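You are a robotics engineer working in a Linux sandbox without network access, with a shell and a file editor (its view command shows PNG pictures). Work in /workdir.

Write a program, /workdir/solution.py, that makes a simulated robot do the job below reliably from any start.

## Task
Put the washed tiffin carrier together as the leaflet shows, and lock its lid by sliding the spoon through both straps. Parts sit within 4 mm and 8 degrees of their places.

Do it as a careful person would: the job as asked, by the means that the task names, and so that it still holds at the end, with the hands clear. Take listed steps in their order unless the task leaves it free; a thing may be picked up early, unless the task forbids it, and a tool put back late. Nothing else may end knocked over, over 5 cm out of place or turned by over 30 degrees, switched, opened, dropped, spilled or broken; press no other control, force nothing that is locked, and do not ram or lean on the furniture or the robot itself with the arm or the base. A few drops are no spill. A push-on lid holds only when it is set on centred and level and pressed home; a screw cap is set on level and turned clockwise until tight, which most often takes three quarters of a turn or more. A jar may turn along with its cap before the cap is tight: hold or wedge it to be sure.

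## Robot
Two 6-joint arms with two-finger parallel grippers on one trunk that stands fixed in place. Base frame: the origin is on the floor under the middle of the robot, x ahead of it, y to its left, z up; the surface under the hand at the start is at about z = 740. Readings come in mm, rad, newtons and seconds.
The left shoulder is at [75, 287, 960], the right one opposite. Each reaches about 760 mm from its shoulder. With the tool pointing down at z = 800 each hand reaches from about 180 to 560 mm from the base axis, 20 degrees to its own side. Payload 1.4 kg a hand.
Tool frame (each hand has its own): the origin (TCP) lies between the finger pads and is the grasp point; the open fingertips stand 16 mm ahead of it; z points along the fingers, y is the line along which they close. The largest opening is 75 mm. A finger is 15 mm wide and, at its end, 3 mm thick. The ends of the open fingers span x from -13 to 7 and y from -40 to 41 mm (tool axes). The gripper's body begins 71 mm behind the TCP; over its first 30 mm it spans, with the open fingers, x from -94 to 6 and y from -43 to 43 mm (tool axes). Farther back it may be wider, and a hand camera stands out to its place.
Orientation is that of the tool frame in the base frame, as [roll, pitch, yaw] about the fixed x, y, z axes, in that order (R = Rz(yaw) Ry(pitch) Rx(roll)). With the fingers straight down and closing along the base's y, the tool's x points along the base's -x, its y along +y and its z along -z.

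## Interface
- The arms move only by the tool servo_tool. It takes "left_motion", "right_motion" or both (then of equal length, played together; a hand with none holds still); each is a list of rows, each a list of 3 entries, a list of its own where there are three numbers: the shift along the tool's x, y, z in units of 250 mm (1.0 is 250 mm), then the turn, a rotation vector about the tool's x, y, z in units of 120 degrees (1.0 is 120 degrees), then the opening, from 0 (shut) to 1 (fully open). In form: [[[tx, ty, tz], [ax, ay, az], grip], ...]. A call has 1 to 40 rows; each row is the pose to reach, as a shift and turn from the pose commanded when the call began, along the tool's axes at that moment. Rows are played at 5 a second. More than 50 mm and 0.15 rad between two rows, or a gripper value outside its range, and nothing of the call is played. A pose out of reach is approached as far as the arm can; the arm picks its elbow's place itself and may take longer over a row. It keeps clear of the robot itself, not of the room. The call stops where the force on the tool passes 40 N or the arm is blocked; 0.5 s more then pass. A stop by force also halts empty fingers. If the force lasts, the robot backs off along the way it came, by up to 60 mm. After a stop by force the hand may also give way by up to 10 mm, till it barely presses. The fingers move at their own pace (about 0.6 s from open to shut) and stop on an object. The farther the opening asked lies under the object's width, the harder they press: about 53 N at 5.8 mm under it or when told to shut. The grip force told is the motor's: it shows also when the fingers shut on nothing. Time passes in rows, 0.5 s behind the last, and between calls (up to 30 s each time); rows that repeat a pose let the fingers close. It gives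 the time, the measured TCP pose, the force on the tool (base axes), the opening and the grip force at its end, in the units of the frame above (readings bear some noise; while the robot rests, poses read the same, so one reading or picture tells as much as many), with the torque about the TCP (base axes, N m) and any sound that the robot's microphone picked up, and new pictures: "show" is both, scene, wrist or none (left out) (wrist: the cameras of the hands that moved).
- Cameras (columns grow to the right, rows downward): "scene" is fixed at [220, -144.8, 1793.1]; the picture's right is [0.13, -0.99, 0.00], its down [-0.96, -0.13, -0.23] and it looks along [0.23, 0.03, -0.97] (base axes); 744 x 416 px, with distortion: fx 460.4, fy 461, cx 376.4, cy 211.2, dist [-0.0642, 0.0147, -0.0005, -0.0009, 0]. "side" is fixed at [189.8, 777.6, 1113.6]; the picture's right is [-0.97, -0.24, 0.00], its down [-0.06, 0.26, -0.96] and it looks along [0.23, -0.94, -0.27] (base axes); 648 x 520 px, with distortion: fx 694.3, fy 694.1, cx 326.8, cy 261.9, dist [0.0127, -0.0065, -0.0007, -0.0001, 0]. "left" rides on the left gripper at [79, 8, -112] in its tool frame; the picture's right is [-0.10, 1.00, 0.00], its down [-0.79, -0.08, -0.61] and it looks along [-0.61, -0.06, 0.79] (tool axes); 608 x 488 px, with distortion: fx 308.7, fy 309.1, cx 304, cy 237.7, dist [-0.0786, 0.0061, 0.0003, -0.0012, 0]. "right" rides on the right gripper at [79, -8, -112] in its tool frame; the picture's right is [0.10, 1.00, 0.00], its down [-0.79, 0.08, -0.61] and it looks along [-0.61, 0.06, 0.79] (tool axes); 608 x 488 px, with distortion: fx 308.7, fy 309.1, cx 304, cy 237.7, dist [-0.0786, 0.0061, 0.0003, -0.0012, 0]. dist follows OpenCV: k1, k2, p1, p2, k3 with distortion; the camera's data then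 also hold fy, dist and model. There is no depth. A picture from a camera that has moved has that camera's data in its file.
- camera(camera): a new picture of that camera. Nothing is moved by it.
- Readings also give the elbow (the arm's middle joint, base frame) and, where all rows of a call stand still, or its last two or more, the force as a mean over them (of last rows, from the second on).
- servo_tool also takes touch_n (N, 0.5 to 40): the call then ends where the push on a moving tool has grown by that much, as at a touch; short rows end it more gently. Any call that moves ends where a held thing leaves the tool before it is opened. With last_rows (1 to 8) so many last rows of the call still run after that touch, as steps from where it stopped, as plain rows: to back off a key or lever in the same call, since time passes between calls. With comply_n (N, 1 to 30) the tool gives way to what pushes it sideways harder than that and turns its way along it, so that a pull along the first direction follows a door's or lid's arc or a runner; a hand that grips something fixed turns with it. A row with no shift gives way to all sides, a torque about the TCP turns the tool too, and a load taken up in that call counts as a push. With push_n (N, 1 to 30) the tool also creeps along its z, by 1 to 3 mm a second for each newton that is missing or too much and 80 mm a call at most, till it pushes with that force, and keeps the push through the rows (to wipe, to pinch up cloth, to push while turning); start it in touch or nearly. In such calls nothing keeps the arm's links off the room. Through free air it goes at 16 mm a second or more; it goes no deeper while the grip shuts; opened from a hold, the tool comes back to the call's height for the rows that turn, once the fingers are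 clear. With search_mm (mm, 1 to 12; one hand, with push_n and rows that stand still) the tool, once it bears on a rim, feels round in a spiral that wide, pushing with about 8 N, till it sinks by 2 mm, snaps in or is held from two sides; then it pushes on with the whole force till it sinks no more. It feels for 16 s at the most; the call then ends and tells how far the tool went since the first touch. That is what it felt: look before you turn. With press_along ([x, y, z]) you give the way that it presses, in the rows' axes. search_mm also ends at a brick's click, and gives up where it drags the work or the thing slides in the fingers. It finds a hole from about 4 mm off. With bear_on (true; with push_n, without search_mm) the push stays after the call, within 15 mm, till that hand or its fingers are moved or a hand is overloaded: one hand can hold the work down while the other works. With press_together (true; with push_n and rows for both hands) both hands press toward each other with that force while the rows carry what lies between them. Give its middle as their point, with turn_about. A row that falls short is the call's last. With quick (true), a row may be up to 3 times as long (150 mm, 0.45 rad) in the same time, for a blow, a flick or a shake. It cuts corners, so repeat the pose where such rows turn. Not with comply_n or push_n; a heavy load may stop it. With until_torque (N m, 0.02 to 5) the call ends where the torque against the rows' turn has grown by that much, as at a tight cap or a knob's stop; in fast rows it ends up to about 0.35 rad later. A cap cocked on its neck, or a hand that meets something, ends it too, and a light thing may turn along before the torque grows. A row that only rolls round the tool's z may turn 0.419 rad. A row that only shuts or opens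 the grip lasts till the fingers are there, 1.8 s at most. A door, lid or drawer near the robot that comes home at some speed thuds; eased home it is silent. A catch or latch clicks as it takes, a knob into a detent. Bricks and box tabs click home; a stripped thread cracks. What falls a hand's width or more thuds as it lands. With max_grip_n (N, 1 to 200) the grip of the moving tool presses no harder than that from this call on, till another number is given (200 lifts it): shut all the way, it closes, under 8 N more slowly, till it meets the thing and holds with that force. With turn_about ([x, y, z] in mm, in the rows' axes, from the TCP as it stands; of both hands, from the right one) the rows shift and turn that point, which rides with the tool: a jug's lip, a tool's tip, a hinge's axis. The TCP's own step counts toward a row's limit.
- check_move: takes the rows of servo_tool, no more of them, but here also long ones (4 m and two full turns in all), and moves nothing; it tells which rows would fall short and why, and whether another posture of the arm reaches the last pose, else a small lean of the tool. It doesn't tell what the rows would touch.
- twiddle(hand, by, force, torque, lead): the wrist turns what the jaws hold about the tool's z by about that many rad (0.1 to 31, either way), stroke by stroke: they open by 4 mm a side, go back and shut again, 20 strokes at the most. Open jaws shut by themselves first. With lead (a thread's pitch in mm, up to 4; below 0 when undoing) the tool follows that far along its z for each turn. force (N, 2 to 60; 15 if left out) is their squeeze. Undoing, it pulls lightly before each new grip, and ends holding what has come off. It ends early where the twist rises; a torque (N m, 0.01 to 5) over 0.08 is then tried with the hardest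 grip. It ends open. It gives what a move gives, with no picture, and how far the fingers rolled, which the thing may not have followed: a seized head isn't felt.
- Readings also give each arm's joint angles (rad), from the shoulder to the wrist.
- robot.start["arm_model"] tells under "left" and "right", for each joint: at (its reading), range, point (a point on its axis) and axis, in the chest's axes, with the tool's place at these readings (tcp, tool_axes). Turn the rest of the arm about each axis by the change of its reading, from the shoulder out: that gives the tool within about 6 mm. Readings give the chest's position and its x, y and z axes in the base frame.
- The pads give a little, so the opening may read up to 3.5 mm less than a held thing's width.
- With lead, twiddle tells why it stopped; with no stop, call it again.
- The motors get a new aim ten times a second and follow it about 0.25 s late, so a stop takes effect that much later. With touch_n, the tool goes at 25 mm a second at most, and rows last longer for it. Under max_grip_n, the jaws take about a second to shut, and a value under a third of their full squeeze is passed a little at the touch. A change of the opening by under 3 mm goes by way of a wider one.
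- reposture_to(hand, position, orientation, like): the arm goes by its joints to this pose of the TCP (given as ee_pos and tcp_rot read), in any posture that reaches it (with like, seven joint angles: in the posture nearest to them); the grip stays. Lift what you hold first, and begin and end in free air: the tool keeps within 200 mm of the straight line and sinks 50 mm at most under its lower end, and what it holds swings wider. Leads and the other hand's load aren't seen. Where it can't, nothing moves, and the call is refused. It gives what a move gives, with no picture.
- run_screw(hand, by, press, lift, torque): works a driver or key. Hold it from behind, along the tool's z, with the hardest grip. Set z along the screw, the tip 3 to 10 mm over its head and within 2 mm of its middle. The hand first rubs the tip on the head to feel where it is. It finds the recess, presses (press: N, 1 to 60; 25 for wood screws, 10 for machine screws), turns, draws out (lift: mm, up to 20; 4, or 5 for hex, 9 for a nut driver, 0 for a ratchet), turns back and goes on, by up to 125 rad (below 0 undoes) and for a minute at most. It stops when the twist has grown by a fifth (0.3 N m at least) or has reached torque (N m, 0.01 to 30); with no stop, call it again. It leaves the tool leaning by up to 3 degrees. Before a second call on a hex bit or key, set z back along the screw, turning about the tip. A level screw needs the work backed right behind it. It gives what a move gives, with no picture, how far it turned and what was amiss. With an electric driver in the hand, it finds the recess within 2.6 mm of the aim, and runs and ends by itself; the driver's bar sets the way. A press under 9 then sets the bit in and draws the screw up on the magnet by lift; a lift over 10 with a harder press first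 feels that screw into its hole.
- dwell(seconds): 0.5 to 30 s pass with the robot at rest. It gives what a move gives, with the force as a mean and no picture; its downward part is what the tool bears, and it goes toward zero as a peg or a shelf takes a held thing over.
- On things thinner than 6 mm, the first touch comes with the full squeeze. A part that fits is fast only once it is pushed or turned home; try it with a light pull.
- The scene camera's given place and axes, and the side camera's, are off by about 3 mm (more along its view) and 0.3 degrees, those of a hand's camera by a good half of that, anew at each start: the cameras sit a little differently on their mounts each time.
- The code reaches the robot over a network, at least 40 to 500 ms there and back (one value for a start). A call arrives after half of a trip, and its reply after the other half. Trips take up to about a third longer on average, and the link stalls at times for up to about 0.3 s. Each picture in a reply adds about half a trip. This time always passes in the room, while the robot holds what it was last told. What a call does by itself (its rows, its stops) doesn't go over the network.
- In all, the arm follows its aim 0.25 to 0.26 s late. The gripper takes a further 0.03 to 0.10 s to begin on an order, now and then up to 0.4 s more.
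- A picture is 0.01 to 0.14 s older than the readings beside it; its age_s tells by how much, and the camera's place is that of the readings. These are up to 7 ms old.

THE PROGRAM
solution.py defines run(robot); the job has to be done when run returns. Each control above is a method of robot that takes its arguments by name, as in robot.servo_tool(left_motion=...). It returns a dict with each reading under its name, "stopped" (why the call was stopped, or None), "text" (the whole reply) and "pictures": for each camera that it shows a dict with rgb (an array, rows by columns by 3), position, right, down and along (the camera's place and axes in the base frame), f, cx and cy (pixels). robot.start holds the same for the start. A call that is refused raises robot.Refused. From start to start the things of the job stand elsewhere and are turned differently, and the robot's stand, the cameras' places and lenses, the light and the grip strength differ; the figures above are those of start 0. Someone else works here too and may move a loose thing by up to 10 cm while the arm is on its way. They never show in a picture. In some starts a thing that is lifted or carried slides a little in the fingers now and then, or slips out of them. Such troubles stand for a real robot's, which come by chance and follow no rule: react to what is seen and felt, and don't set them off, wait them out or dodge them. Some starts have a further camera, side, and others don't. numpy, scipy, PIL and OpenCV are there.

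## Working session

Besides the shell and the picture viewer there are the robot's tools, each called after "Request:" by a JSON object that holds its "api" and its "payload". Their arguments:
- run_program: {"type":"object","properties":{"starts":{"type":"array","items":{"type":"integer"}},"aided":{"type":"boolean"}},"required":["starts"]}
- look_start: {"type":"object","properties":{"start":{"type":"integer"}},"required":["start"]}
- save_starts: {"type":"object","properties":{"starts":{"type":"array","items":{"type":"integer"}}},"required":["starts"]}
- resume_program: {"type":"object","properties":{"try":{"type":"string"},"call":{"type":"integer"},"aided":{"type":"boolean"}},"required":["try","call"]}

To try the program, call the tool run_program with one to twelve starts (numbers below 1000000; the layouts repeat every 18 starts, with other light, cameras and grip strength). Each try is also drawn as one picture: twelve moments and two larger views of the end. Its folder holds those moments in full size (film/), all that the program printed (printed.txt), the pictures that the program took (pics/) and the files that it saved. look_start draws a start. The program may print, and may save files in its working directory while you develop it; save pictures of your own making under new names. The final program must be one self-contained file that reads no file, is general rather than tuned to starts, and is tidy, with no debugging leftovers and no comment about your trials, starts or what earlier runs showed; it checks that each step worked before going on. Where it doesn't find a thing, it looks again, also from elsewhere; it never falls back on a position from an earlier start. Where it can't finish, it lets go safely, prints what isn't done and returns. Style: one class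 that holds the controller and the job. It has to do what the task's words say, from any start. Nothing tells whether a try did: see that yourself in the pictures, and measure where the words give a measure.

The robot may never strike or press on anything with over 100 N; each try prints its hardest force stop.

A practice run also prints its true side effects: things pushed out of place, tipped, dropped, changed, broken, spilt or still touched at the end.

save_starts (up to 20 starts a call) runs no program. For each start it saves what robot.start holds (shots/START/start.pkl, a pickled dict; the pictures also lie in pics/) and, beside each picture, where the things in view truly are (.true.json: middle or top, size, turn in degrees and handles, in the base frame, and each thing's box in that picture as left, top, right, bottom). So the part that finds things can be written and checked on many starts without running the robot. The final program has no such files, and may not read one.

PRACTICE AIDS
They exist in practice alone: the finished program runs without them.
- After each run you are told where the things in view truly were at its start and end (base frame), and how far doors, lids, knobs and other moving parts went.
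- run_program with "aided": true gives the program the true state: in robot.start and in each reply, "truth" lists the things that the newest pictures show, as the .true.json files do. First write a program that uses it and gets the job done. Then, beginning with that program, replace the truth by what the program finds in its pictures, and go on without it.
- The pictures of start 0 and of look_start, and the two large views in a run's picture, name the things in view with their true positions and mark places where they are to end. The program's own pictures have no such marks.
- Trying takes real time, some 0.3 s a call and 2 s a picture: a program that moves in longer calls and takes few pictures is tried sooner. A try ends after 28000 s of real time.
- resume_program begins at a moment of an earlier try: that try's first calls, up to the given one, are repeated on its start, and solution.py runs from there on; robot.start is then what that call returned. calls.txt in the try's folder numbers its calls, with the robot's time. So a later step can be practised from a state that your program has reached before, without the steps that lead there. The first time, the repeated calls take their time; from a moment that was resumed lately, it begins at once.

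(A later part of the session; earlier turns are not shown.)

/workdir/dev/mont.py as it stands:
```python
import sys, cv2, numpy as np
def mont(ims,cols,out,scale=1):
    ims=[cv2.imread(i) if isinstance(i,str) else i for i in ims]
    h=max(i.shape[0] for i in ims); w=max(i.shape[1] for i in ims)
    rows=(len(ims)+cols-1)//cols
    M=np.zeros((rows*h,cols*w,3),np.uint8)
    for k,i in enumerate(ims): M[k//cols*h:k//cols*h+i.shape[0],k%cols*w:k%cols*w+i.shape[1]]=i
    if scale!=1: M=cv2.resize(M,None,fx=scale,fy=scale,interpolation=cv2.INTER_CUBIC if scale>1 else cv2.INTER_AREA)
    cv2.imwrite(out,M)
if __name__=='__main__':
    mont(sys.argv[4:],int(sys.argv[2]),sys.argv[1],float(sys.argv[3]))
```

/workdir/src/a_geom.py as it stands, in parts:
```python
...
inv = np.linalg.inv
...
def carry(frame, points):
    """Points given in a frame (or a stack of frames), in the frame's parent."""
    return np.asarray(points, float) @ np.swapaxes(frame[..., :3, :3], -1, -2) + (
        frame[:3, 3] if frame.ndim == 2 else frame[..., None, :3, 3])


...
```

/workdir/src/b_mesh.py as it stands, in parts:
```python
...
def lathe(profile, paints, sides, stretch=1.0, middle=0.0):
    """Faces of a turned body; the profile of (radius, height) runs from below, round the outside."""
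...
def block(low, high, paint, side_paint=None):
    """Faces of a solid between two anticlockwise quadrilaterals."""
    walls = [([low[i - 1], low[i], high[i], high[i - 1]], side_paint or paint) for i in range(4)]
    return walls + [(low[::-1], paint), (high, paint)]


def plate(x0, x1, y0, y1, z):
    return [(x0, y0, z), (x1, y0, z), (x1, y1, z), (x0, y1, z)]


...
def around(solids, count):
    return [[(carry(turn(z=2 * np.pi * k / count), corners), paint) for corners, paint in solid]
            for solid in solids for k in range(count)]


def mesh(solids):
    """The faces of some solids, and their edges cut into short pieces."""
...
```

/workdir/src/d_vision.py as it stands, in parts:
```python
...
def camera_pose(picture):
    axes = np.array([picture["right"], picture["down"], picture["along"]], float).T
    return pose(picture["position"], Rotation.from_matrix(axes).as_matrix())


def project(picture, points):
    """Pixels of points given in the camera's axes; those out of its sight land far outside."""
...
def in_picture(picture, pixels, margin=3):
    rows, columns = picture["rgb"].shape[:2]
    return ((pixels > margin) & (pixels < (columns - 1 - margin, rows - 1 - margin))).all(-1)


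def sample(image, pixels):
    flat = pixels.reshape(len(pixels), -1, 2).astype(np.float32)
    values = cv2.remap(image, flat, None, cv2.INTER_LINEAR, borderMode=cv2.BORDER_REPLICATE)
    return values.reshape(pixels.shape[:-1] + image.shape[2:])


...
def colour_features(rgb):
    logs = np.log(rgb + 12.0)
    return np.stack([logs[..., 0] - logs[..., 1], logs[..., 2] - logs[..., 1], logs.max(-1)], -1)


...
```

```bash
cd /workdir && cat dev/shapes.py dev/D.json dev/lib.py
```

```text
D0=dict(tRo=55,tRi=52.5,tFoot=4,tFloor=6,tEarZ=40,earT=4,earW=15,slot0=60,slot1=67,slotW=11,earX=71.5,
 lR=55,lZ=8,lZ0=4,lEarZ=8.1,barX=9,barY=27,barZ=34,postX=8,post0=23,post1=26,barTop=44,
 fR=50,fZ=3,s0=62,s1=65,sW=9,sTip=4,sTop=161,sSh=152,h0=142,h1=149,hW=5.5,
 rR=49.5,rZ=7,rT=2,kR=7,kTop=31, dL=49.5,dT=1.5,dH=30,dR=7,dTop=31, cRo=24.8,cRi=22.5,cF=2.5,cH=28,cRb=24.8,
 pW=4.5,pT=4,pTip=-82,pSh=-72,pTW=2,bX=102,bA=22,bB=16.5,bZ=5,tH=46,pTT=4,pTB=0)
def shapes(D,only=None):
    d=SimpleNamespace(**D)
    def ears(z):
        a=(z-d.earT,z,STEEL,ANY)
        return around([box(53.5,d.slot0,-d.earW,d.earW,*a),box(d.slot1,d.earX,-d.earW,d.earW,*a),box(d.slot0,d.slot1,d.slotW,d.earW,*a),box(d.slot0,d.slot1,-d.earW,-d.slotW,*a)],2)
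    def tin(c): return [lathe([(0,0),(50,0),(50,d.tFoot),(d.tRo,d.tFoot),(d.tRo,d.tH),(d.tRi,d.tH),(d.tRi,d.tFloor),(0,d.tFloor)],[ANY]*3+[c]*2+[CREAM]*2,40)]+ears(d.tEarZ)
    S=dict(green=lambda:tin(GREEN),yellow=lambda:tin(YELLOW),red=lambda:tin(RED),
     lid=lambda:[lathe([(0,0),(50,0),(50,d.lZ0),(d.lR,d.lZ0),(d.lR,d.lZ),(0,d.lZ)],[ANY]*4+[CREAM],40),box(-d.barX,d.barX,-d.barY,d.barY,d.barZ,d.barTop,BLACK)]+ears(d.lEarZ)+around([box(-d.postX,d.postX,d.post0,d.post1,d.lZ,d.barZ,ANY)],2),
     frame=lambda:[lathe([(0,0),(d.fR,0),(d.fR,d.fZ),(0,d.fZ)],[ANY,ANY,STEEL],40)]+around([box(49,d.s0,-d.sW,d.sW,0,d.fZ,STEEL,ANY),box(d.s0,d.s1,-d.sW,d.sW,0,d.h0,STEEL,STRAP),box(d.s0,d.s1,d.hW,d.sW,d.h0,d.h1,STRAP),box(d.s0,d.s1,-d.sW,-d.hW,d.h0,d.h1,STRAP),box(d.s0,d.s1,-d.sW,d.sW,d.h1,d.sSh,STRAP),block(plate(d.s0,d.s1,-d.sW,d.sW,d.sSh),plate(d.s0,d.s1,-d.sTip,d.sTip,d.sTop),STEEL,STRAP)],2),
     rack=lambda:[lathe([(0,d.rZ-d.rT),(d.rR,d.rZ-d.rT),(d.rR,d.rZ),(0,d.rZ)],[ANY,ANY,STEEL],40),lathe([(0,d.rZ),(d.kR,d.rZ),(d.kR,d.kTop),(0,d.kTop)],[BLACK]*3,14)],
     divider=lambda:[lathe([(0,0),(d.dR,0),(d.dR,d.dTop),(0,d.dTop)],[BLUE]*3,14)]+around([box(6,d.dL,-d.dT,d.dT,0,d.dH,BLUE)],3),
     cup=lambda:[lathe([(0,0),(d.cRb,0),(d.cRo,d.cH),(d.cRi,d.cH),(d.cRi,d.cF),(0,d.cF)],[ORANGE]*5,28)],
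     spoon=lambda:[box(d.pSh,81,-d.pW,d.pW,0,d.pT,PINK),block([(d.pTip,-d.pTW,d.pTB),(d.pSh,-d.pW,0),(d.pSh,d.pW,0),(d.pTip,d.pTW,d.pTB)],[(d.pTip,-d.pTW,d.pTT),(d.pSh,-d.pW,d.pT),(d.pSh,d.pW,d.pT),(d.pTip,d.pTW,d.pTT)],PINK),lathe([(0,-3),(d.bB*.55,-1.7),(d.bB*.9,1.5),(d.bB,d.bZ),(0,d.bZ)],[PINK]*4,24,d.bA/d.bB,d.bX)])
    return {k:mesh(v()) for k,v in S.items() if only is None or k in only}
{"tRo": 55.016885990052785, "tRi": 52.7359434734786, "tFoot": 4.199647820568231, "tFloor": 7.061670712401378, "tEarZ": 39.63730605907257, "earT": 4.0, "earW": 14.504466091248847, "slot0": 60.52085756162151, "slot1": 66.41292707391449, "slotW": 10.487335839032463, "earX": 71.45726227606733, "lR": 54.54806001689549, "lZ": 9.558685305759917, "lZ0": 5.0, "lEarZ": 10.539560892699418, "barX": 8.528234705189156, "barY": 24.421015437647164, "barZ": 34.977104809959, "postX": 7.80616448119733, "post0": 21.0, "post1": 24.0, "barTop": 43.07617361320948, "fR": 50.13883384118359, "fZ": 3.9083139525843875, "s0": 62.116651431683934, "s1": 64.95263451028191, "sW": 8.860166856841762, "sTip": 3.9620235616044908, "sTop": 160.77845736398135, "sSh": 151.94327070192222, "h0": 140.15726989855673, "h1": 148.05837828287534, "hW": 5.748086955561239, "rR": 49.65893067686824, "rZ": 6.941338903447728, "rT": 2.0, "kR": 6.557025148853351, "kTop": 30.838591801295294, "dL": 49.243851607439346, "dT": 1.4712116428799, "dH": 25.660418182220777, "dR": 6.437386034440952, "dTop": 30.87166530112749, "cRo": 25.18039054094146, "cRi": 23.152381541117414, "cF": 2.0889425637933696, "cH": 28.193801636733298, "cRb": 21.0274382035875, "pW": 4.233628660924435, "pT": 3.8938333588878247, "pTip": -81.1796758100774, "pSh": -71.177311820629, "pTW": 1.5237784253903242, "bX": 100.95039913365402, "bA": 23.24007186893774, "bB": 16.621545665063977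, "bZ": 4.397347819122593, "tH": 45.642365726200154, "pTT": 4.7641018972211615, "pTB": 3.198803064532231}import sys,os,glob,pickle,json,time
os.environ.setdefault('OPENBLAS_NUM_THREADS','1')
sys.path.insert(0,'/workdir/dev')
for _f in sorted(glob.glob('/workdir/src/*.py')): exec(compile(open(_f).read(),_f,'exec'))
from mont import mont
np.set_printoptions(suppress=True,linewidth=200,precision=2)
TN={'tiffin frame':'frame','green tin':'green','yellow tin':'yellow','red tin':'red','rice rack':'rack','divider':'divider','sauce cup':'cup','tiffin lid':'lid','long spoon':'spoon'}
def truth_poses(things):
    out={}
    for t in things:
        if t['name'] in TN:
            n=TN[t['name']]; T=upright(t['centre'][0],t['centre'][1],t['yaw']*DEG,t['foot_top_z'][0])
            if n=='divider': T=T@shift(-11.7)
            if n=='spoon': T=T@shift(-21,0,3)
            out[n]=T
    return out
def shot_truth(s):
    return truth_poses([t for f in glob.glob(f'/workdir/shots/{s}/pics/*.true.json') for t in json.load(open(f))['things']])
def draw(pic,e,z=2,good=None):
    im=cv2.resize(pic['rgb'][:,:,::-1],None,fx=z,fy=z,interpolation=cv2.INTER_CUBIC)
    for i,(a,b) in enumerate(e.pixels):
        a,b=a*.8+b*.2,a*.2+b*.8
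        cv2.line(im,tuple(np.round(((a+.5)*z-.5)*16).astype(int)),tuple(np.round(((b+.5)*z-.5)*16).astype(int)),(255,255,0) if good is None or good[i] else (255,0,255),1,cv2.LINE_AA,4)
    return im
def tcp(r,h): return pose(r[h+'_ee_pos'],Rotation.from_euler('xyz',r[h+'_tcp_rot']).as_matrix())
_st=pickle.load(open('/workdir/shots/0/start.pkl','rb'))
MOUNT={h:inv(tcp(_st,h))@camera_pose(_st['pictures'][h]) for h in HANDS}
def fitcam(pic,c,S,P,w=75):
    """camera pose with objects at given poses"""
    C0=camera_pose(pic); hand=c in HANDS
    piv=inv(MOUNT[c])@shift(-45,0,-200) if hand else np.eye(4)
    sd=np.array([5,5,5,.045,.045,.045]) if hand else np.array([3,3,5,.006,.006,.006])
    z=np.zeros(6)
    for reach,tries,widths in ([(45,300,[6,3,1.5]),(40,600,[8,4,2,1.2])] if hand else [(12,40,[3,1.5])])+[(8,1,[2,1]),(4,1,[.8])]:
        B=C0@piv@nudge(z*sd); C=B@inv(piv)
        bodies=[(S[n],inv(C)@T) for n,T in P.items()]; scr=hand_screens(inv(MOUNT[c]),w) if hand else []
        e=visible_edges(pic,bodies,scr)
        pull,off,mer=edge_candidates(pic,e,reach)
        Jm=-np.c_[pull,np.cross(e.middle,pull)]@twists(piv)
        wt=np.minimum(1,norm(e.pixels[:,1]-e.pixels[:,0],axis=1)/8)*.5
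        k=slice(None,None,max(1,len(wt)//300) if tries>1 else 1)
        z,tr=match_edges((Jm*sd)[k],off[k],mer[k],wt[k],z,tries,widths)
    return C,e,tr,bodies,scr
```

```bash
cd /workdir && cat dev/base2.py dev/t4.py dev/t5.py dev/mont.py && cat solution.py | head -120
```

```text
import numpy as np, pickle, time, os
from scipy.spatial.transform import Rotation as Rot
def rv(v):
    v=np.asarray(v,float); a=np.linalg.norm(v)
    if a<1e-12: return np.eye(3)
    x,y,z=v/a; K=np.array([[0,-z,y],[z,0,-x],[-y,x,0]])
    return np.eye(3)+np.sin(a)*K+(1-np.cos(a))*K@K
def logR(R): return Rot.from_matrix(R).as_rotvec()
def mk(p,R=np.eye(3)):
    T=np.eye(4); T[:3,:3]=R; T[:3,3]=p; return T
inv=np.linalg.inv
DOWN=np.diag([-1.,1,-1])
J=[0,1,3,4,5,6]
def orient(yaw,tilt,roll=0):
    return rv([0,0,np.radians(yaw)])@rv([0,-np.radians(tilt),0])@DOWN@rv([0,0,np.radians(roll)])
class Kin:
    def __init__(s,m,chest):
        s.at=np.array(m['at'])[J]; s.rng=np.array(m['range'])[J]
        s.pt=np.array(m['point'])[J]+chest; s.ax=np.array(m['axis'])[J]; s.ax/=np.linalg.norm(s.ax,axis=1)[:,None]
        s.T0=mk(np.array(m['tcp'])+chest,Rot.from_matrix(np.array(m['tool_axes']).T).as_matrix())
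    def fk(s,q,jac=False):
        T=np.eye(4); A=[];P=[]
        for i in range(6):
            A.append(T[:3,:3]@s.ax[i]); P.append(T[:3,:3]@s.pt[i]+T[:3,3])
            R=rv(s.ax[i]*(q[i]-s.at[i])); T=T@mk(s.pt[i]-R@s.pt[i],R)
        T=T@s.T0
        if not jac: return T
        A=np.array(A);P=np.array(P)
        return T,np.vstack([np.cross(A,T[:3,3]-P).T,A.T])
    def ik(s,T,q,it=40):
        q=np.array(q,float); W=np.array([1,1,1,200,200,200.])
        for _ in range(it):
            F,Jm=s.fk(q,True); e=np.r_[T[:3,3]-F[:3,3],logR(T[:3,:3]@F[:3,:3].T)]*W
            if np.linalg.norm(e)<.01: break
            Jm=Jm*W[:,None]; d=np.linalg.solve(Jm.T@Jm+25*np.eye(6),Jm.T@e)
            q=np.clip(q+d*min(1,.4/np.abs(d).max()),s.rng[:,0],s.rng[:,1])
        return q,np.linalg.norm(e)
class X:
    def __init__(s,robot):
        s.r=robot; s.last=robot.start; H=('left','right')
        s.grip={h:min(1,robot.start[h+'_grip_width']/74.9) for h in H}; s.log=[]; s.mlog=[]
        s.k={h:Kin(robot.start['arm_model'][h],np.array([0,0,960.])) for h in H}
        s.cq={h:s.q(h) for h in H}
    def pose(s,h):
        return mk(s.last[h+'_ee_pos'],Rot.from_euler('xyz',s.last[h+'_tcp_rot']).as_matrix())
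    def q(s,h): return np.array(s.last[h+'_joint angles'])[J]
    def play(s,h,qs,grip=None,**kw):
        if grip is not None: s.grip[h]=grip
        k=s.k[h]; T0=inv(k.fk(s.cq[h])); rows=[]
        for q in qs:
            D=T0@k.fk(q); rows.append([list(D[:3,3]/250),list(logR(D[:3,:3])/np.radians(120)),s.grip[h]])
        s.last=s.r.servo_tool(**{h+'_motion':rows},**kw); s.cq[h]=np.array(qs[-1])
        s.mlog.append((h,s.cq[h].copy(),{k:v for k,v in s.last.items() if k not in('pictures','truth')}))
        if s.last['stopped']: print('STOP',s.last['stopped'])
        return s.last
    def jmove(s,h,q,**kw):
        q0=s.cq[h]; k=s.k[h]; n=1
        while True:
            qs=[q0+(q-q0)*i/n for i in range(n+1)]; Ts=[k.fk(a) for a in qs]
            if all(np.linalg.norm(a[:3,3]-b[:3,3])<35 and np.linalg.norm(logR(a[:3,:3].T@b[:3,:3]))<.13 for a,b in zip(Ts,Ts[1:])): break
            n+=1
        return s.play(h,qs[1:],**kw)
    def move(s,h,T,step=30,hold=0,**kw):
        k=s.k[h]; T0=k.fk(s.cq[h]); d=T[:3,3]-T0[:3,3]; w=logR(T[:3,:3]@T0[:3,:3].T)
        n=int(max(1,np.ceil(np.linalg.norm(d)/step),np.ceil(np.linalg.norm(w)/.12))); q=s.cq[h]; qs=[]
        for i in range(1,n+1):
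            q,e=k.ik(mk(T0[:3,3]+d*i/n,rv(w*i/n)@T0[:3,:3]),q); qs.append(q)
        qs+=[q]*hold
        for i in range(0,len(qs),40): s.play(h,qs[i:i+40],**kw)
        P=s.pose(h)
        print('move',h,np.round(T[:3,3],1),'ik %.1f'%e,'err',np.round(P[:3,3]-T[:3,3],1),np.round(np.degrees(logR(P[:3,:3]@T[:3,:3].T)),2),'F',s.last[h+'_force'],'w',s.last[h+'_grip_width'],s.last['stopped'],'t',s.last['t'])
    def pic(s,c,tag=''):
        r=s.r.camera(camera=c)
        s.log.append((tag,c,r,{k:v for k,v in s.last.items() if k!='pictures'}))
        return r
    def save(s):
        pickle.dump((s.r.start,s.log,s.mlog),open('log.pkl','wb'))

FR=np.array([10,23,15,16,16,16])*1e-3
_lf=None
def say(*a):
    global _lf
    if _lf is None: _lf=open('log.txt','w')
    print(*a,file=_lf,flush=True)
class Y(X):
    def __init__(s,robot):
        X.__init__(s,robot); s.b={h:np.zeros(6) for h in s.k}
    def q(s,h):
        q=np.array(s.last[h+'_joint angles'])[J]
        return s.k[h].ik(s.pose(h),q)[0]
    def follow(s,h,qs,hold=3,learn=True,**kw):
        q=s.q(h); d=np.clip((s.cq[h]-q-s.b[h])/FR,-1,1); out=[]
        for a in qs:
            d=np.clip(d+(a-q)/.002,-1,1); q=a; out.append(a+s.b[h]+FR*d)
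        out+=[out[-1]]*hold
        for i in range(0,len(out),40): s.play(h,out[i:i+40],**kw)
        if learn: s.b[h]+=.6*(qs[-1]-s.q(h))*(np.abs(d)>.9)
    def move(s,h,T,step=28,joint=False,**kw):
        k=s.k[h]; q=s.q(h); T0=k.fk(q); d=T[:3,3]-T0[:3,3]; w=logR(T[:3,:3]@T0[:3,:3].T)
        n=int(max(1,np.ceil(np.linalg.norm(d)/step),np.ceil(np.linalg.norm(w)/.1))); qs=[]
        for i in [.1,.4]+list(range(1,n+1)):
            q,e=k.ik(mk(T0[:3,3]+d*i/n,rv(w*i/n)@T0[:3,:3]),q); qs.append(q)
        s.follow(h,qs,**kw)
        P=s.pose(h)
        say('move',h,np.round(T[:3,3],1),'ik %.1f'%e,'err',np.round(P[:3,3]-T[:3,3],1),np.round(np.degrees(logR(P[:3,:3]@T[:3,:3].T)),1),'b',np.round(s.b[h]*1000),'w',s.last[h+'_grip_width'],s.last['stopped'],'t',s.last['t'])
    def play(s,h,qs,**kw):
        k=s.k[h]; out=[]; p=s.cq[h]
        for q in qs:
            D=inv(k.fk(p))@k.fk(q); n=int(np.ceil(max(np.linalg.norm(D[:3,3])/45,np.linalg.norm(logR(D[:3,:3]))/.135,1e-6)))
            out+=[p+(q-p)*i/n for i in range(1,n+1)]; p=q
        for i in range(0,len(out),40): X.play(s,h,out[i:i+40],**kw)
    def view(s,h,target,yaw,tilt,roll,dist,tag,safe=None,ang=15):
        R=orient(yaw,tilt,roll); c=np.array([79,0,-112.])+dist*np.array([-np.sin(np.radians(ang)),0,np.cos(np.radians(ang))])
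        p=np.array(target,float)-R@c
        if safe:
            P=s.pose(h); P[2,3]=max(safe,P[2,3]); s.move(h,P,hold=0,learn=False)
            s.move(h,mk([p[0],p[1],max(safe,p[2])],R),hold=0,learn=False)
        s.move(h,mk(p,R),hold=5); s.pic(h,tag)
exec(open('/workdir/dev/lib.py').read()); exec(open('/workdir/dev/shapes.py').read())
S=shapes(json.load(open('dev/D.json'))); out=[]; sc=[]
for R in ['runs/004_start0']+sorted(glob.glob('runs/005_*')):
    s=int(R.split('start')[1]); st,log,ml=pickle.load(open(R+'/log.pkl','rb')); P=shot_truth(s); pq={h:inverse(h,tcp(st,h)) for h in HANDS}
    for i,(t,c,r,l) in enumerate(log):
        N=truth_poses(r['truth'])
        if 'frame' in N and norm(N['frame']-P['frame'])>.5: print(R,i,c,'frame ->',N['frame'][:2,3],l[c+'_ee_pos'],'prev',log[i-1][3][c+'_ee_pos'])
        P.update(N)
        if c=='scene': sc.append(r['pictures'][c]['rgb'][:,:,::-1])
        if c not in HANDS: continue
        pic=r['pictures'][c]; T=camera_pose(pic)@inv(MOUNT[c]); q=inverse(c,T)
        try: C,e,tr,_,_=fitcam(pic,c,S,P,l[c+'_grip_width'])
        except Exception as ex: pq[c]=q; continue
        out.append(dict(R=R,i=i,h=c,q=q,dq=q-pq[c],C=C,T=T,n=len(tr),tr=tr.mean(),P=dict(P),w=l[c+'_grip_width'])); pq[c]=q
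pickle.dump(out,open('dev/cams.pkl','wb')); mont(sc,2,'v/a.png',.8)
print(len(out),np.percentile([o['tr'] for o in out],[0,5,10,25,50]))
for o in out:
    if o['R']=='runs/005_start0' and o['h']=='right':
        Tt=o['C']@inv(MOUNT[o['h']]); print(o['n'],'%.2f'%o['tr'],np.round(o['q']/DEG).astype(int),np.sign(o['dq']).astype(int),np.round((inverse(o['h'],Tt)-o['q'])*1000).astype(int),np.round(Tt[:3,3]-o['T'][:3,3]).astype(int))
exec(open('/workdir/dev/lib.py').read())
out=[o for o in pickle.load(open('dev/cams.pkl','rb')) if o['n']>200]
def feats(o):
    T,P,A=linkage(o['h'],o['q']); p=T[:3,3]; R=T[:3,:3]
    J=np.vstack([np.cross(A,p-P).T,A.T])
    ms=[(1,1.3,(P[1]+P[2])/2),(2,1.0,(P[2]+P[3])/2),(3,.45,(P[3]+P[4])/2),(4,.4,P[4]),(5,.7,P[4]+R@[3,0,70])]
    tau=np.array([sum(m*9.81e-3*np.cross(c-P[i],[0,0,-1])@A[i] for k,m,c in ms if k>=i) for i in range(6)])
    Z=np.zeros((3,3)); I=np.eye(3)
    return dict(off=J*.03,flex=J*tau*[0,.003,.003,.03,.03,.0],play=J*np.sign(o['dq'])*.01,gs=J*np.tanh(tau/.03)*.01,tt=np.vstack([R,Z])*10,tr=np.vstack([Z,R])*.03,wt=np.vstack([I,Z])*15,wr=np.vstack([Z,I])*.03,
       br=np.vstack([np.cross(I,p-P[0]).T,I])*.02,gain=J*(o['q']-[0,.4,1.5,1.1,0,0])*.02,roff=np.vstack([0*A.T,A.T])*.03,rflex=np.vstack([0*A.T,A.T])*tau*[0,.003,.003,.03,.03,.0],rplay=np.vstack([0*A.T,A.T])*np.sign(o['dq'])*.01)
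G={}
for o in out:
    Tt=o['C']@inv(MOUNT[o['h']]); o['e']=np.r_[Tt[:3,3]-o['T'][:3,3],rotvec(Tt@inv(o['T']))]; o['f']=feats(o)
    G.setdefault((o['R'].split('start')[1],o['h']),[]).append(o)
W=np.array([1,1,1,300,300,300])
def fit(keys,show=False):
    res=[]
    for g,L in G.items():
        A=np.array([np.hstack([o['f'][k] for k in keys])*W[:,None] for o in L]); b=np.array([o['e']*W for o in L]); n=A.shape[2]
        for i in range(len(L)):
            a=np.delete(A,i,0).reshape(-1,n); x=np.linalg.solve(a.T@a+np.eye(n),a.T@np.delete(b,i,0).ravel()); res.append((b[i]-A[i]@x)/W)
        if show: print(g,len(L),np.round(x,1))
    print(keys,np.sqrt((np.array(res)**2).mean(0))*[1,1,1,1e3,1e3,1e3])
for k in ['off','off tt','off wt','off tt tr','off tt tr wt','off tt tr wt play','off tt tr wt flex','off tt tr wt play flex','off tt tr wt play gs','off tt tr wt play gain','off tt tr wt play br','off tt tr wt play wr','off tt tr wt play roff','off tt tr wt play roff rflex rplay flex gs gain br wr']: fit(k.split())
fit('off tt tr wt play'.split(),1)
import sys, cv2, numpy as np
def mont(ims,cols,out,scale=1):
    ims=[cv2.imread(i) if isinstance(i,str) else i for i in ims]
    h=max(i.shape[0] for i in ims); w=max(i.shape[1] for i in ims)
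    rows=(len(ims)+cols-1)//cols
    M=np.zeros((rows*h,cols*w,3),np.uint8)
    for k,i in enumerate(ims): M[k//cols*h:k//cols*h+i.shape[0],k%cols*w:k%cols*w+i.shape[1]]=i
    if scale!=1: M=cv2.resize(M,None,fx=scale,fy=scale,interpolation=cv2.INTER_CUBIC if scale>1 else cv2.INTER_AREA)
    cv2.imwrite(out,M)
if __name__=='__main__':
    mont(sys.argv[4:],int(sys.argv[2]),sys.argv[1],float(sys.argv[3]))
import itertools
from types import SimpleNamespace

import cv2
import numpy as np
from scipy import ndimage
from scipy.spatial.transform import Rotation

inv = np.linalg.inv
norm = np.linalg.norm
DEG = np.pi / 180
TABLE = 740.0
HANDS = ("left", "right")


# ---------------------------------------------------------------- poses

def rotation(vector):
    return cv2.Rodrigues(np.array(vector, float))[0]


def rotvec(matrix):
    return Rotation.from_matrix(matrix[..., :3, :3]).as_rotvec()


def pose(place=(0, 0, 0), axes=np.eye(3)):
    out = np.eye(4)
    out[:3, :3], out[:3, 3] = axes, place
    return out


def shift(x=0.0, y=0.0, z=0.0):
    return pose((x, y, z))


def turn(x=0.0, y=0.0, z=0.0):
    return pose(axes=rotation((x, y, z)))


def upright(x, y, yaw, z=TABLE):
    return shift(x, y, z) @ turn(z=yaw)


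def nudge(step):
    return pose(step[:3], rotation(step[3:]))


def carry(frame, points):
    """Points given in a frame (or a stack of frames), in the frame's parent."""
    return np.asarray(points, float) @ np.swapaxes(frame[..., :3, :3], -1, -2) + (
        frame[:3, 3] if frame.ndim == 2 else frame[..., None, :3, 3])


def yaw_of(frame):
    return np.arctan2(frame[1, 0], frame[0, 0])


def lean_of(frame):
    return np.arccos(np.clip(frame[2, 2], -1, 1))


def wrap(angle, period=2 * np.pi):
    return (angle + period / 2) % period - period / 2


def unit(vectors):
    return vectors / (norm(vectors, axis=-1, keepdims=True) + 1e-12)


def twists(frame):
    """Maps a small shift and turn in a frame's own axes to a twist about the base's origin."""
    axes = frame[:3, :3]
    return np.block([[axes, np.cross(frame[:3, 3], axes.T).T], [np.zeros((3, 3)), axes]])


# ---------------------------------------------------------------- the arms

# Joints of either arm: heading, shoulder, elbow, wrist pitch, wrist swing, roll.
ROOT = {"left": np.array([60.0, 300.0, 960.0]), "right": np.array([60.0, -300.0, 960.0])}
SHOULDER, UPPER_ARM, FOREARM, ELBOW_BEND, WRIST = 20.0, 264.0, 252.2, 0.2402, 74.0
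WRIST_TO_TCP = np.array([44.0, 0.0, 166.4])
JOINT_LOW = np.array([-2.5, -1.53, ELBOW_BEND + 0.25, -1.535, -1.535, -2.06])
JOINT_HIGH = np.array([2.5, 2.05, 2.9, 1.535, 1.535, 2.06])
DEAD_BAND = np.array([0.010, 0.023, 0.015, 0.016, 0.016, 0.016])  # by this a moving joint trails its command


def about(axis, angles):
    """Rotation matrices about one axis, for an array of angles."""
    out = np.zeros(np.shape(angles) + (3, 3))
    i, j = (axis + 1) % 3, (axis + 2) % 3
    out[..., axis, axis] = 1
    out[..., i, i] = out[..., j, j] = np.cos(angles)
    out[..., j, i], out[..., i, j] = np.sin(angles), -np.sin(angles)
    return out


def linkage(hand, joints):
    """The tool's pose, and a point and the axis of each joint, for one posture or an array of them."""
    q = np.moveaxis(np.asarray(joints, float), -1, 0)
    heading = about(2, q[0])
    upper, fore, wrist = (heading @ about(1, a) for a in (q[1], q[1] + q[2] - ELBOW_BEND, q[1] + q[2] + q[3]))
    shoulder = ROOT[hand] + SHOULDER * heading[..., 0]
    elbow = shoulder + UPPER_ARM * upper[..., 2]
    cuff = elbow + FOREARM * fore[..., 2]
    middle = cuff + WRIST * wrist[..., 2]
    tool = np.tile(np.eye(4), q[0].shape + (1, 1))
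    tool[..., :3, :3] = wrist @ about(0, q[4]) @ about(2, q[5])
    tool[..., :3, 3] = middle + tool[..., :3, :3] @ WRIST_TO_TCP
    points = np.stack([ROOT[hand] + 0 * middle, shoulder, elbow, cuff, middle, middle], -2)
    axes = np.stack([heading[..., 2], *[heading[..., 1]] * 3, wrist[..., 0], tool[..., :3, 2]], -2)
    return tool, points, axes


def forward(hand, joints):
    return linkage(hand, joints)[0]


def inverse(hand, tool):
    """The joints for one pose of the tool or an array of them; beyond reach the elbow comes out straight."""
    axes = tool[..., :3, :3]
```

View /workdir/start0/pics/000_scene.png

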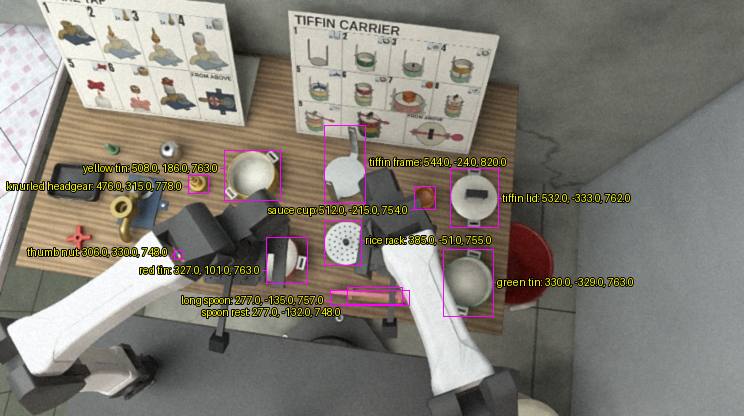

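View /workdir/start0/pics/000_side.png

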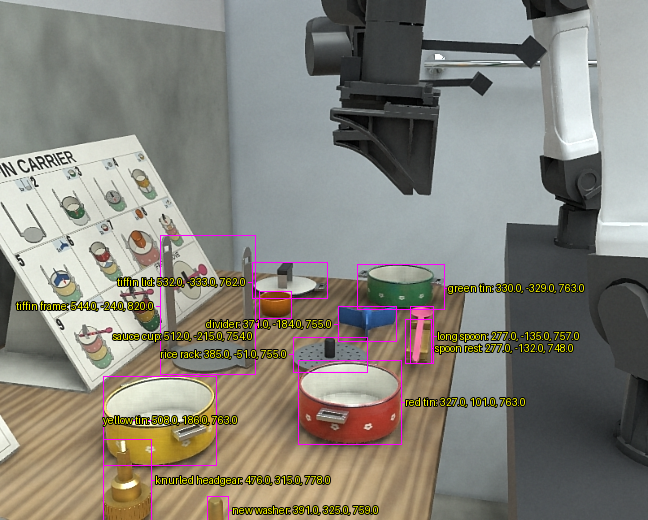

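```bash
cd /workdir && python3 dev/mont.py v/a.png 3 0.72 $(for s in 1 2 3 5 6 7 8 9 10 11 13 14 15 16 17; do echo shots/$s/pics/*scene.png; done)
```

```text
(no output)
```

View /workdir/v/a.png

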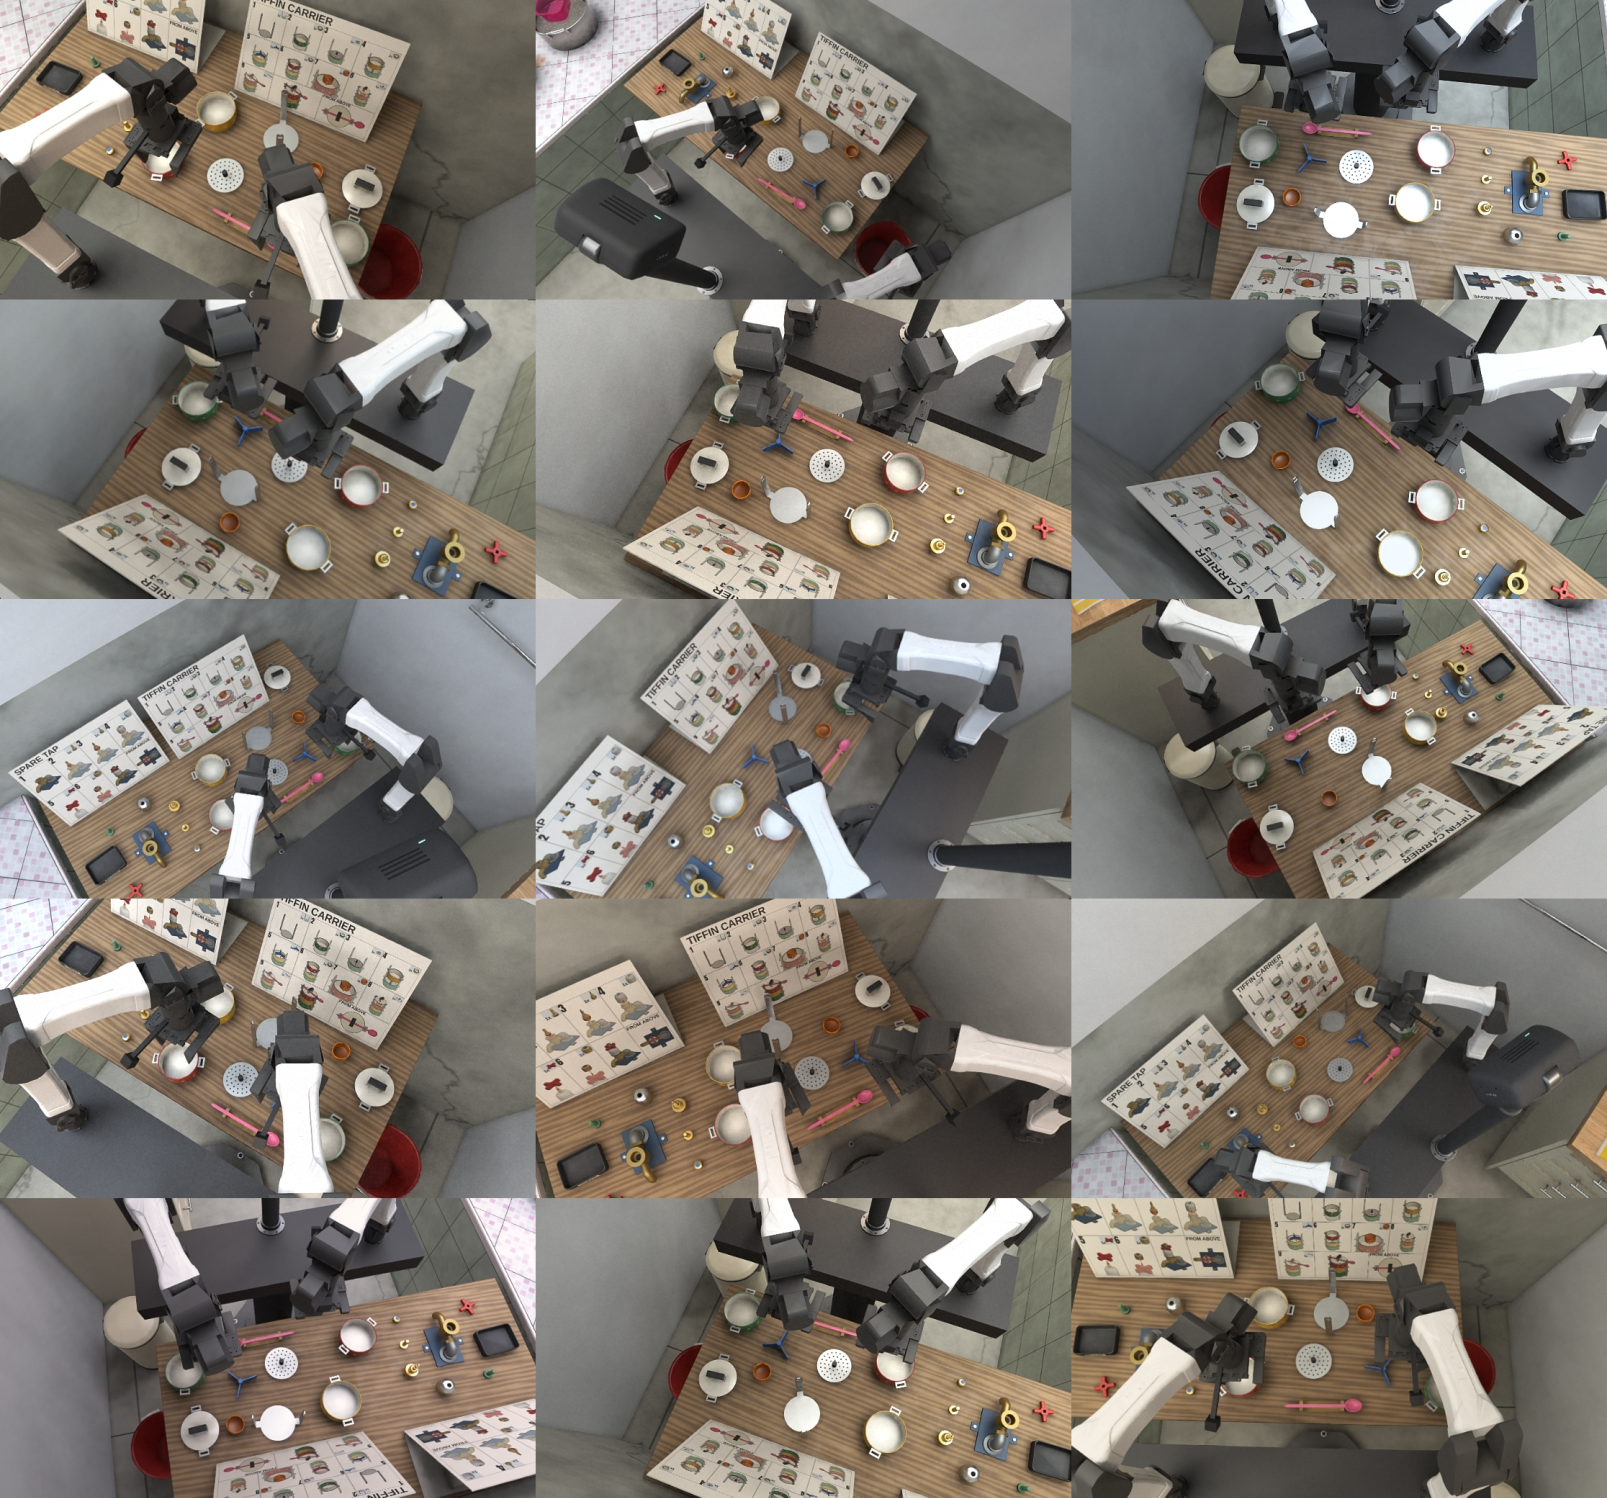

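```bash
cd /workdir && cat > src/c1_shapes.py <<'EOF'
def ears(top):
    span = (top - 4, top, STEEL, ANY)
    return around([box(53.5, 60.5, -14.5, 14.5, *span), box(66.5, 71.5, -14.5, 14.5, *span),
                   box(60.5, 66.5, 10.5, 14.5, *span), box(60.5, 66.5, -14.5, -10.5, *span)], 2)


def tin(paint):
    profile = [(0, 0), (50, 0), (50, 4.2), (55, 4.2), (55, 45.7), (52.7, 45.7), (52.7, 7), (0, 7)]
    return [lathe(profile, [ANY] * 3 + [paint] * 2 + [CREAM] * 2, 40), *ears(39.7)]


def strap():
    x = (62.1, 65)
    return [box(49, 62.1, -8.9, 8.9, 0, 3.9, STEEL, ANY),
            box(*x, -8.9, -5.75, 0, 152, STRAP), box(*x, 5.75, 8.9, 0, 152, STRAP),
            box(*x, -5.75, 5.75, 0, 140.2, STEEL, STRAP), box(*x, -5.75, 5.75, 147.5, 152, STRAP),
            block(plate(*x, -8.9, 8.9, 152), plate(*x, -4, 4, 160.8), STEEL, STRAP)]


def spoon():
    tip = [[(-81.5, -1.5, z), (-71.5, -4.2, z), (-71.5, 4.2, z), (-81.5, 1.5, z)] for z in (0, 3.9)]
    return [box(-71.5, 81, -4.2, 4.2, 0, 3.9, PINK), block(*tip, PINK),
            lathe([(0, -3), (9.1, -1.7), (15, 1.5), (16.6, 4.4), (0, 4.4)], [PINK] * 4, 24, 1.4, 101)]


SHAPES = {name: mesh(solids) for name, solids in {
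    "frame": [lathe([(0, 0), (50.1, 0), (50.1, 3.9), (0, 3.9)], [ANY, ANY, STEEL], 40), *around(strap(), 2)],
    "green": tin(GREEN),
    "rack": [lathe([(0, 5), (49.7, 5), (49.7, 6.9), (0, 6.9)], [ANY, ANY, STEEL], 40),
             lathe([(0, 6.9), (6.6, 6.9), (6.6, 30.8), (0, 30.8)], [BLACK] * 3, 14)],
    "yellow": tin(YELLOW),
    "divider": [lathe([(0, 0), (6.4, 0), (6.4, 30.9), (0, 30.9)], [BLUE] * 3, 14),
                *around([box(6, 49.2, -1.5, 1.5, 0, 25.7, BLUE)], 3)],
    "red": tin(RED),
    "cup": [lathe([(0, 0), (21, 0), (25.2, 28.2), (23.1, 28.2), (20, 2.1), (0, 2.1)], [ORANGE] * 5, 28)],
    "lid": [lathe([(0, 0), (50, 0), (50, 5), (54.6, 5), (54.6, 9.6), (0, 9.6)], [ANY] * 4 + [CREAM], 40), *ears(10.4),
            box(-8.5, 8.5, -24.4, 24.4, 35, 43.1, BLACK), *around([box(-7.8, 7.8, 21, 24, 9.6, 35, ANY)], 2)],
    "spoon": spoon(),
}.items()}


EOF
cat > dev/t7.py <<'EOF'
exec(open('/workdir/dev/lib.py').read())
for c in ('scene','left','right'):
  L=[]
  for s in range(18):
    st=pickle.load(open(f'shots/{s}/start.pkl','rb')); pic=st['pictures'][c]
    f=colour_features(cv2.GaussianBlur(pic['rgb'],(0,0),.8).astype(np.float32))
    g=np.stack(np.meshgrid(np.arange(350,560,5.),np.arange(-250,300,5.),[740.]),-1).reshape(-1,3)
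    px=project(pic,carry(inv(camera_pose(pic)),g)); px=px[in_picture(pic,px)]
    if len(px)<500: continue
    v=sample(f,px[:,None])[:,0]; v=v[(abs(v[:,0]-.2)<.13)&(abs(v[:,1]+.28)<.17)]
    m=np.median(v,0); L.append(np.r_[m,1.48*np.median(abs(v-m),0),np.corrcoef(v.T)[0,1]])
  L=np.array(L); print(c,L.mean(0).round(3).tolist(),L.min(0),L.max(0))
EOF
python3 dev/t7.py; python3 dev/t5.py | tail -9 | cut -c1-220
python3 - <<'EOF'
exec(open('/workdir/dev/lib.py').read())
st,log,ml=pickle.load(open('runs/004_start0/log.pkl','rb'))
print([(i,t,c) for i,(t,c,r,l) in enumerate(log)])
print(log[3][2].keys(), log[3][2]['text'][:300])
EOF
```

```text
scene [0.172, -0.216, 4.917, 0.012, 0.016, 0.134, -0.474] [ 0.11 -0.29  4.75  0.01  0.01  0.09 -0.9 ] [ 0.23 -0.14  5.07  0.02  0.02  0.19 -0.1 ]
left [0.184, -0.237, 5.006, 0.014, 0.017, 0.143, -0.587] [ 0.13 -0.31  4.78  0.01  0.01  0.1  -0.89] [ 0.23 -0.16  5.26  0.02  0.02  0.24 -0.13]
right [0.178, -0.235, 5.065, 0.015, 0.027, 0.137, -0.481] [ 0.11 -0.28  4.81  0.01  0.01  0.1  -0.92] [ 0.23 -0.14  5.26  0.04  0.18  0.26  0.28]
('0', 'right') 36 [ 0.3 -0.1  0.   1.6  1.1  0.4 -0.   0.  -0.3  0.1 -0.1  0.4  0.7  0.  -0.3 -0.1 -0.1 -0.2 -0.2  0.1 -0.1]
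('0', 'left') 29 [ 0.2  0.4 -1.5 -1.7  0.2 -1.4 -0.1 -0.1 -0.3 -0.2  0.1 -1.3 -1.6  0.3 -0.5 -0.4 -0.2 -0.2  0.  -0.1 -0.1]
('12', 'right') 24 [-0.   0.   0.2 -0.6  0.4 -0.1  0.1  0.  -0.2 -0.1  0.1 -0.1 -0.3  0.1 -0.  -0.2 -0.2 -0.2 -0.1 -0.3 -0. ]
('12', 'left') 23 [-0.3 -0.   0.1  0.6 -1.2  0.4 -0.1 -0.   0.1 -0.1  0.1  0.4  0.3 -0.2 -0.2 -0.2 -0.  -0.1 -0.1 -0.1 -0.2]
('16', 'right') 24 [-0.   0.1  0.3  0.4  0.2  0.7  0.3  0.2 -0.4 -0.1 -0.   0.6  0.2 -0.  -0.1 -0.2 -0.1 -0.1 -0.1  0.  -0.1]
('16', 'left') 23 [ 0.2  0.2 -0.1 -0.9  0.3 -0.1  0.2 -0.  -0.7 -0.1 -0.1 -0.1 -0.5 -0.  -0.  -0.2  0.1  0.  -0.1 -0.2 -0.1]
('4', 'right') 23 [ 0.  -0.1 -0.  -0.4  0.4 -1.3 -0.  -0.1 -0.2 -0.  -0.  -1.3 -0.2  0.2 -0.2 -0.2 -0.1 -0.1 -0.2 -0.2 -0.1]
('4', 'left') 22 [-0.1  0.2 -0.2  0.7 -0.5 -0.  -0.2  0.2 -0.4 -0.  -0.1 -0.1  0.1  0.  -0.2 -0.2  0.  -0.1 -0.2 -0.2 -0.1]
['off', 'tt', 'tr', 'wt', 'play'] [1.03 1.09 1.2  5.66 4.66 2.98]
[(0, 'tin', 'right'), (1, 'tin', 'right'), (2, 'tin', 'right'), (3, 'lid', 'right'), (4, 'lid', 'right'), (5, 'lid', 'right'), (6, 'cup', 'right'), (7, 'div', 'right'), (8, 'div', 'right'), (9, 'rack', 'right'), (10, 'rack', 'right'), (11, 'spoon', 'right'), (12, 'spoon', 'right'), (13, 'spoon', 'right'), (14, 'frame', 'right'), (15, 'frame', 'right'), (16, 'frame', 'right'), (17, 'leaf', 'right'), (18, 'leaf', 'right'), (19, 'leaf', 'left'), (20, 'frame', 'left'), (21, 'frame', 'left'), (22, 'pre', 'left'), (23, 'pre', 'side'), (24, 'at', 'left'), (25, 'at', 'side'), (26, 'shut', 'left'), (27, 'lift', 'left'), (28, 'lift', 'side'), (29, 'lift', 'left'), (30, 'lift', 'side')]
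dict_keys(['stopped', 'text', 'taken', 'truth', 'pictures']) taken
```

```bash
cd /workdir && python3 - <<'EOF'
exec(open('/workdir/dev/lib.py').read())
st,log,ml=pickle.load(open('runs/004_start0/log.pkl','rb'))
mont([log[i][2]['pictures'][log[i][1]]['rgb'][:,:,::-1] for i in (27,28,18,12,13,21)],3,'v/a.png',.9)
EOF
```

```text
(no output)
```

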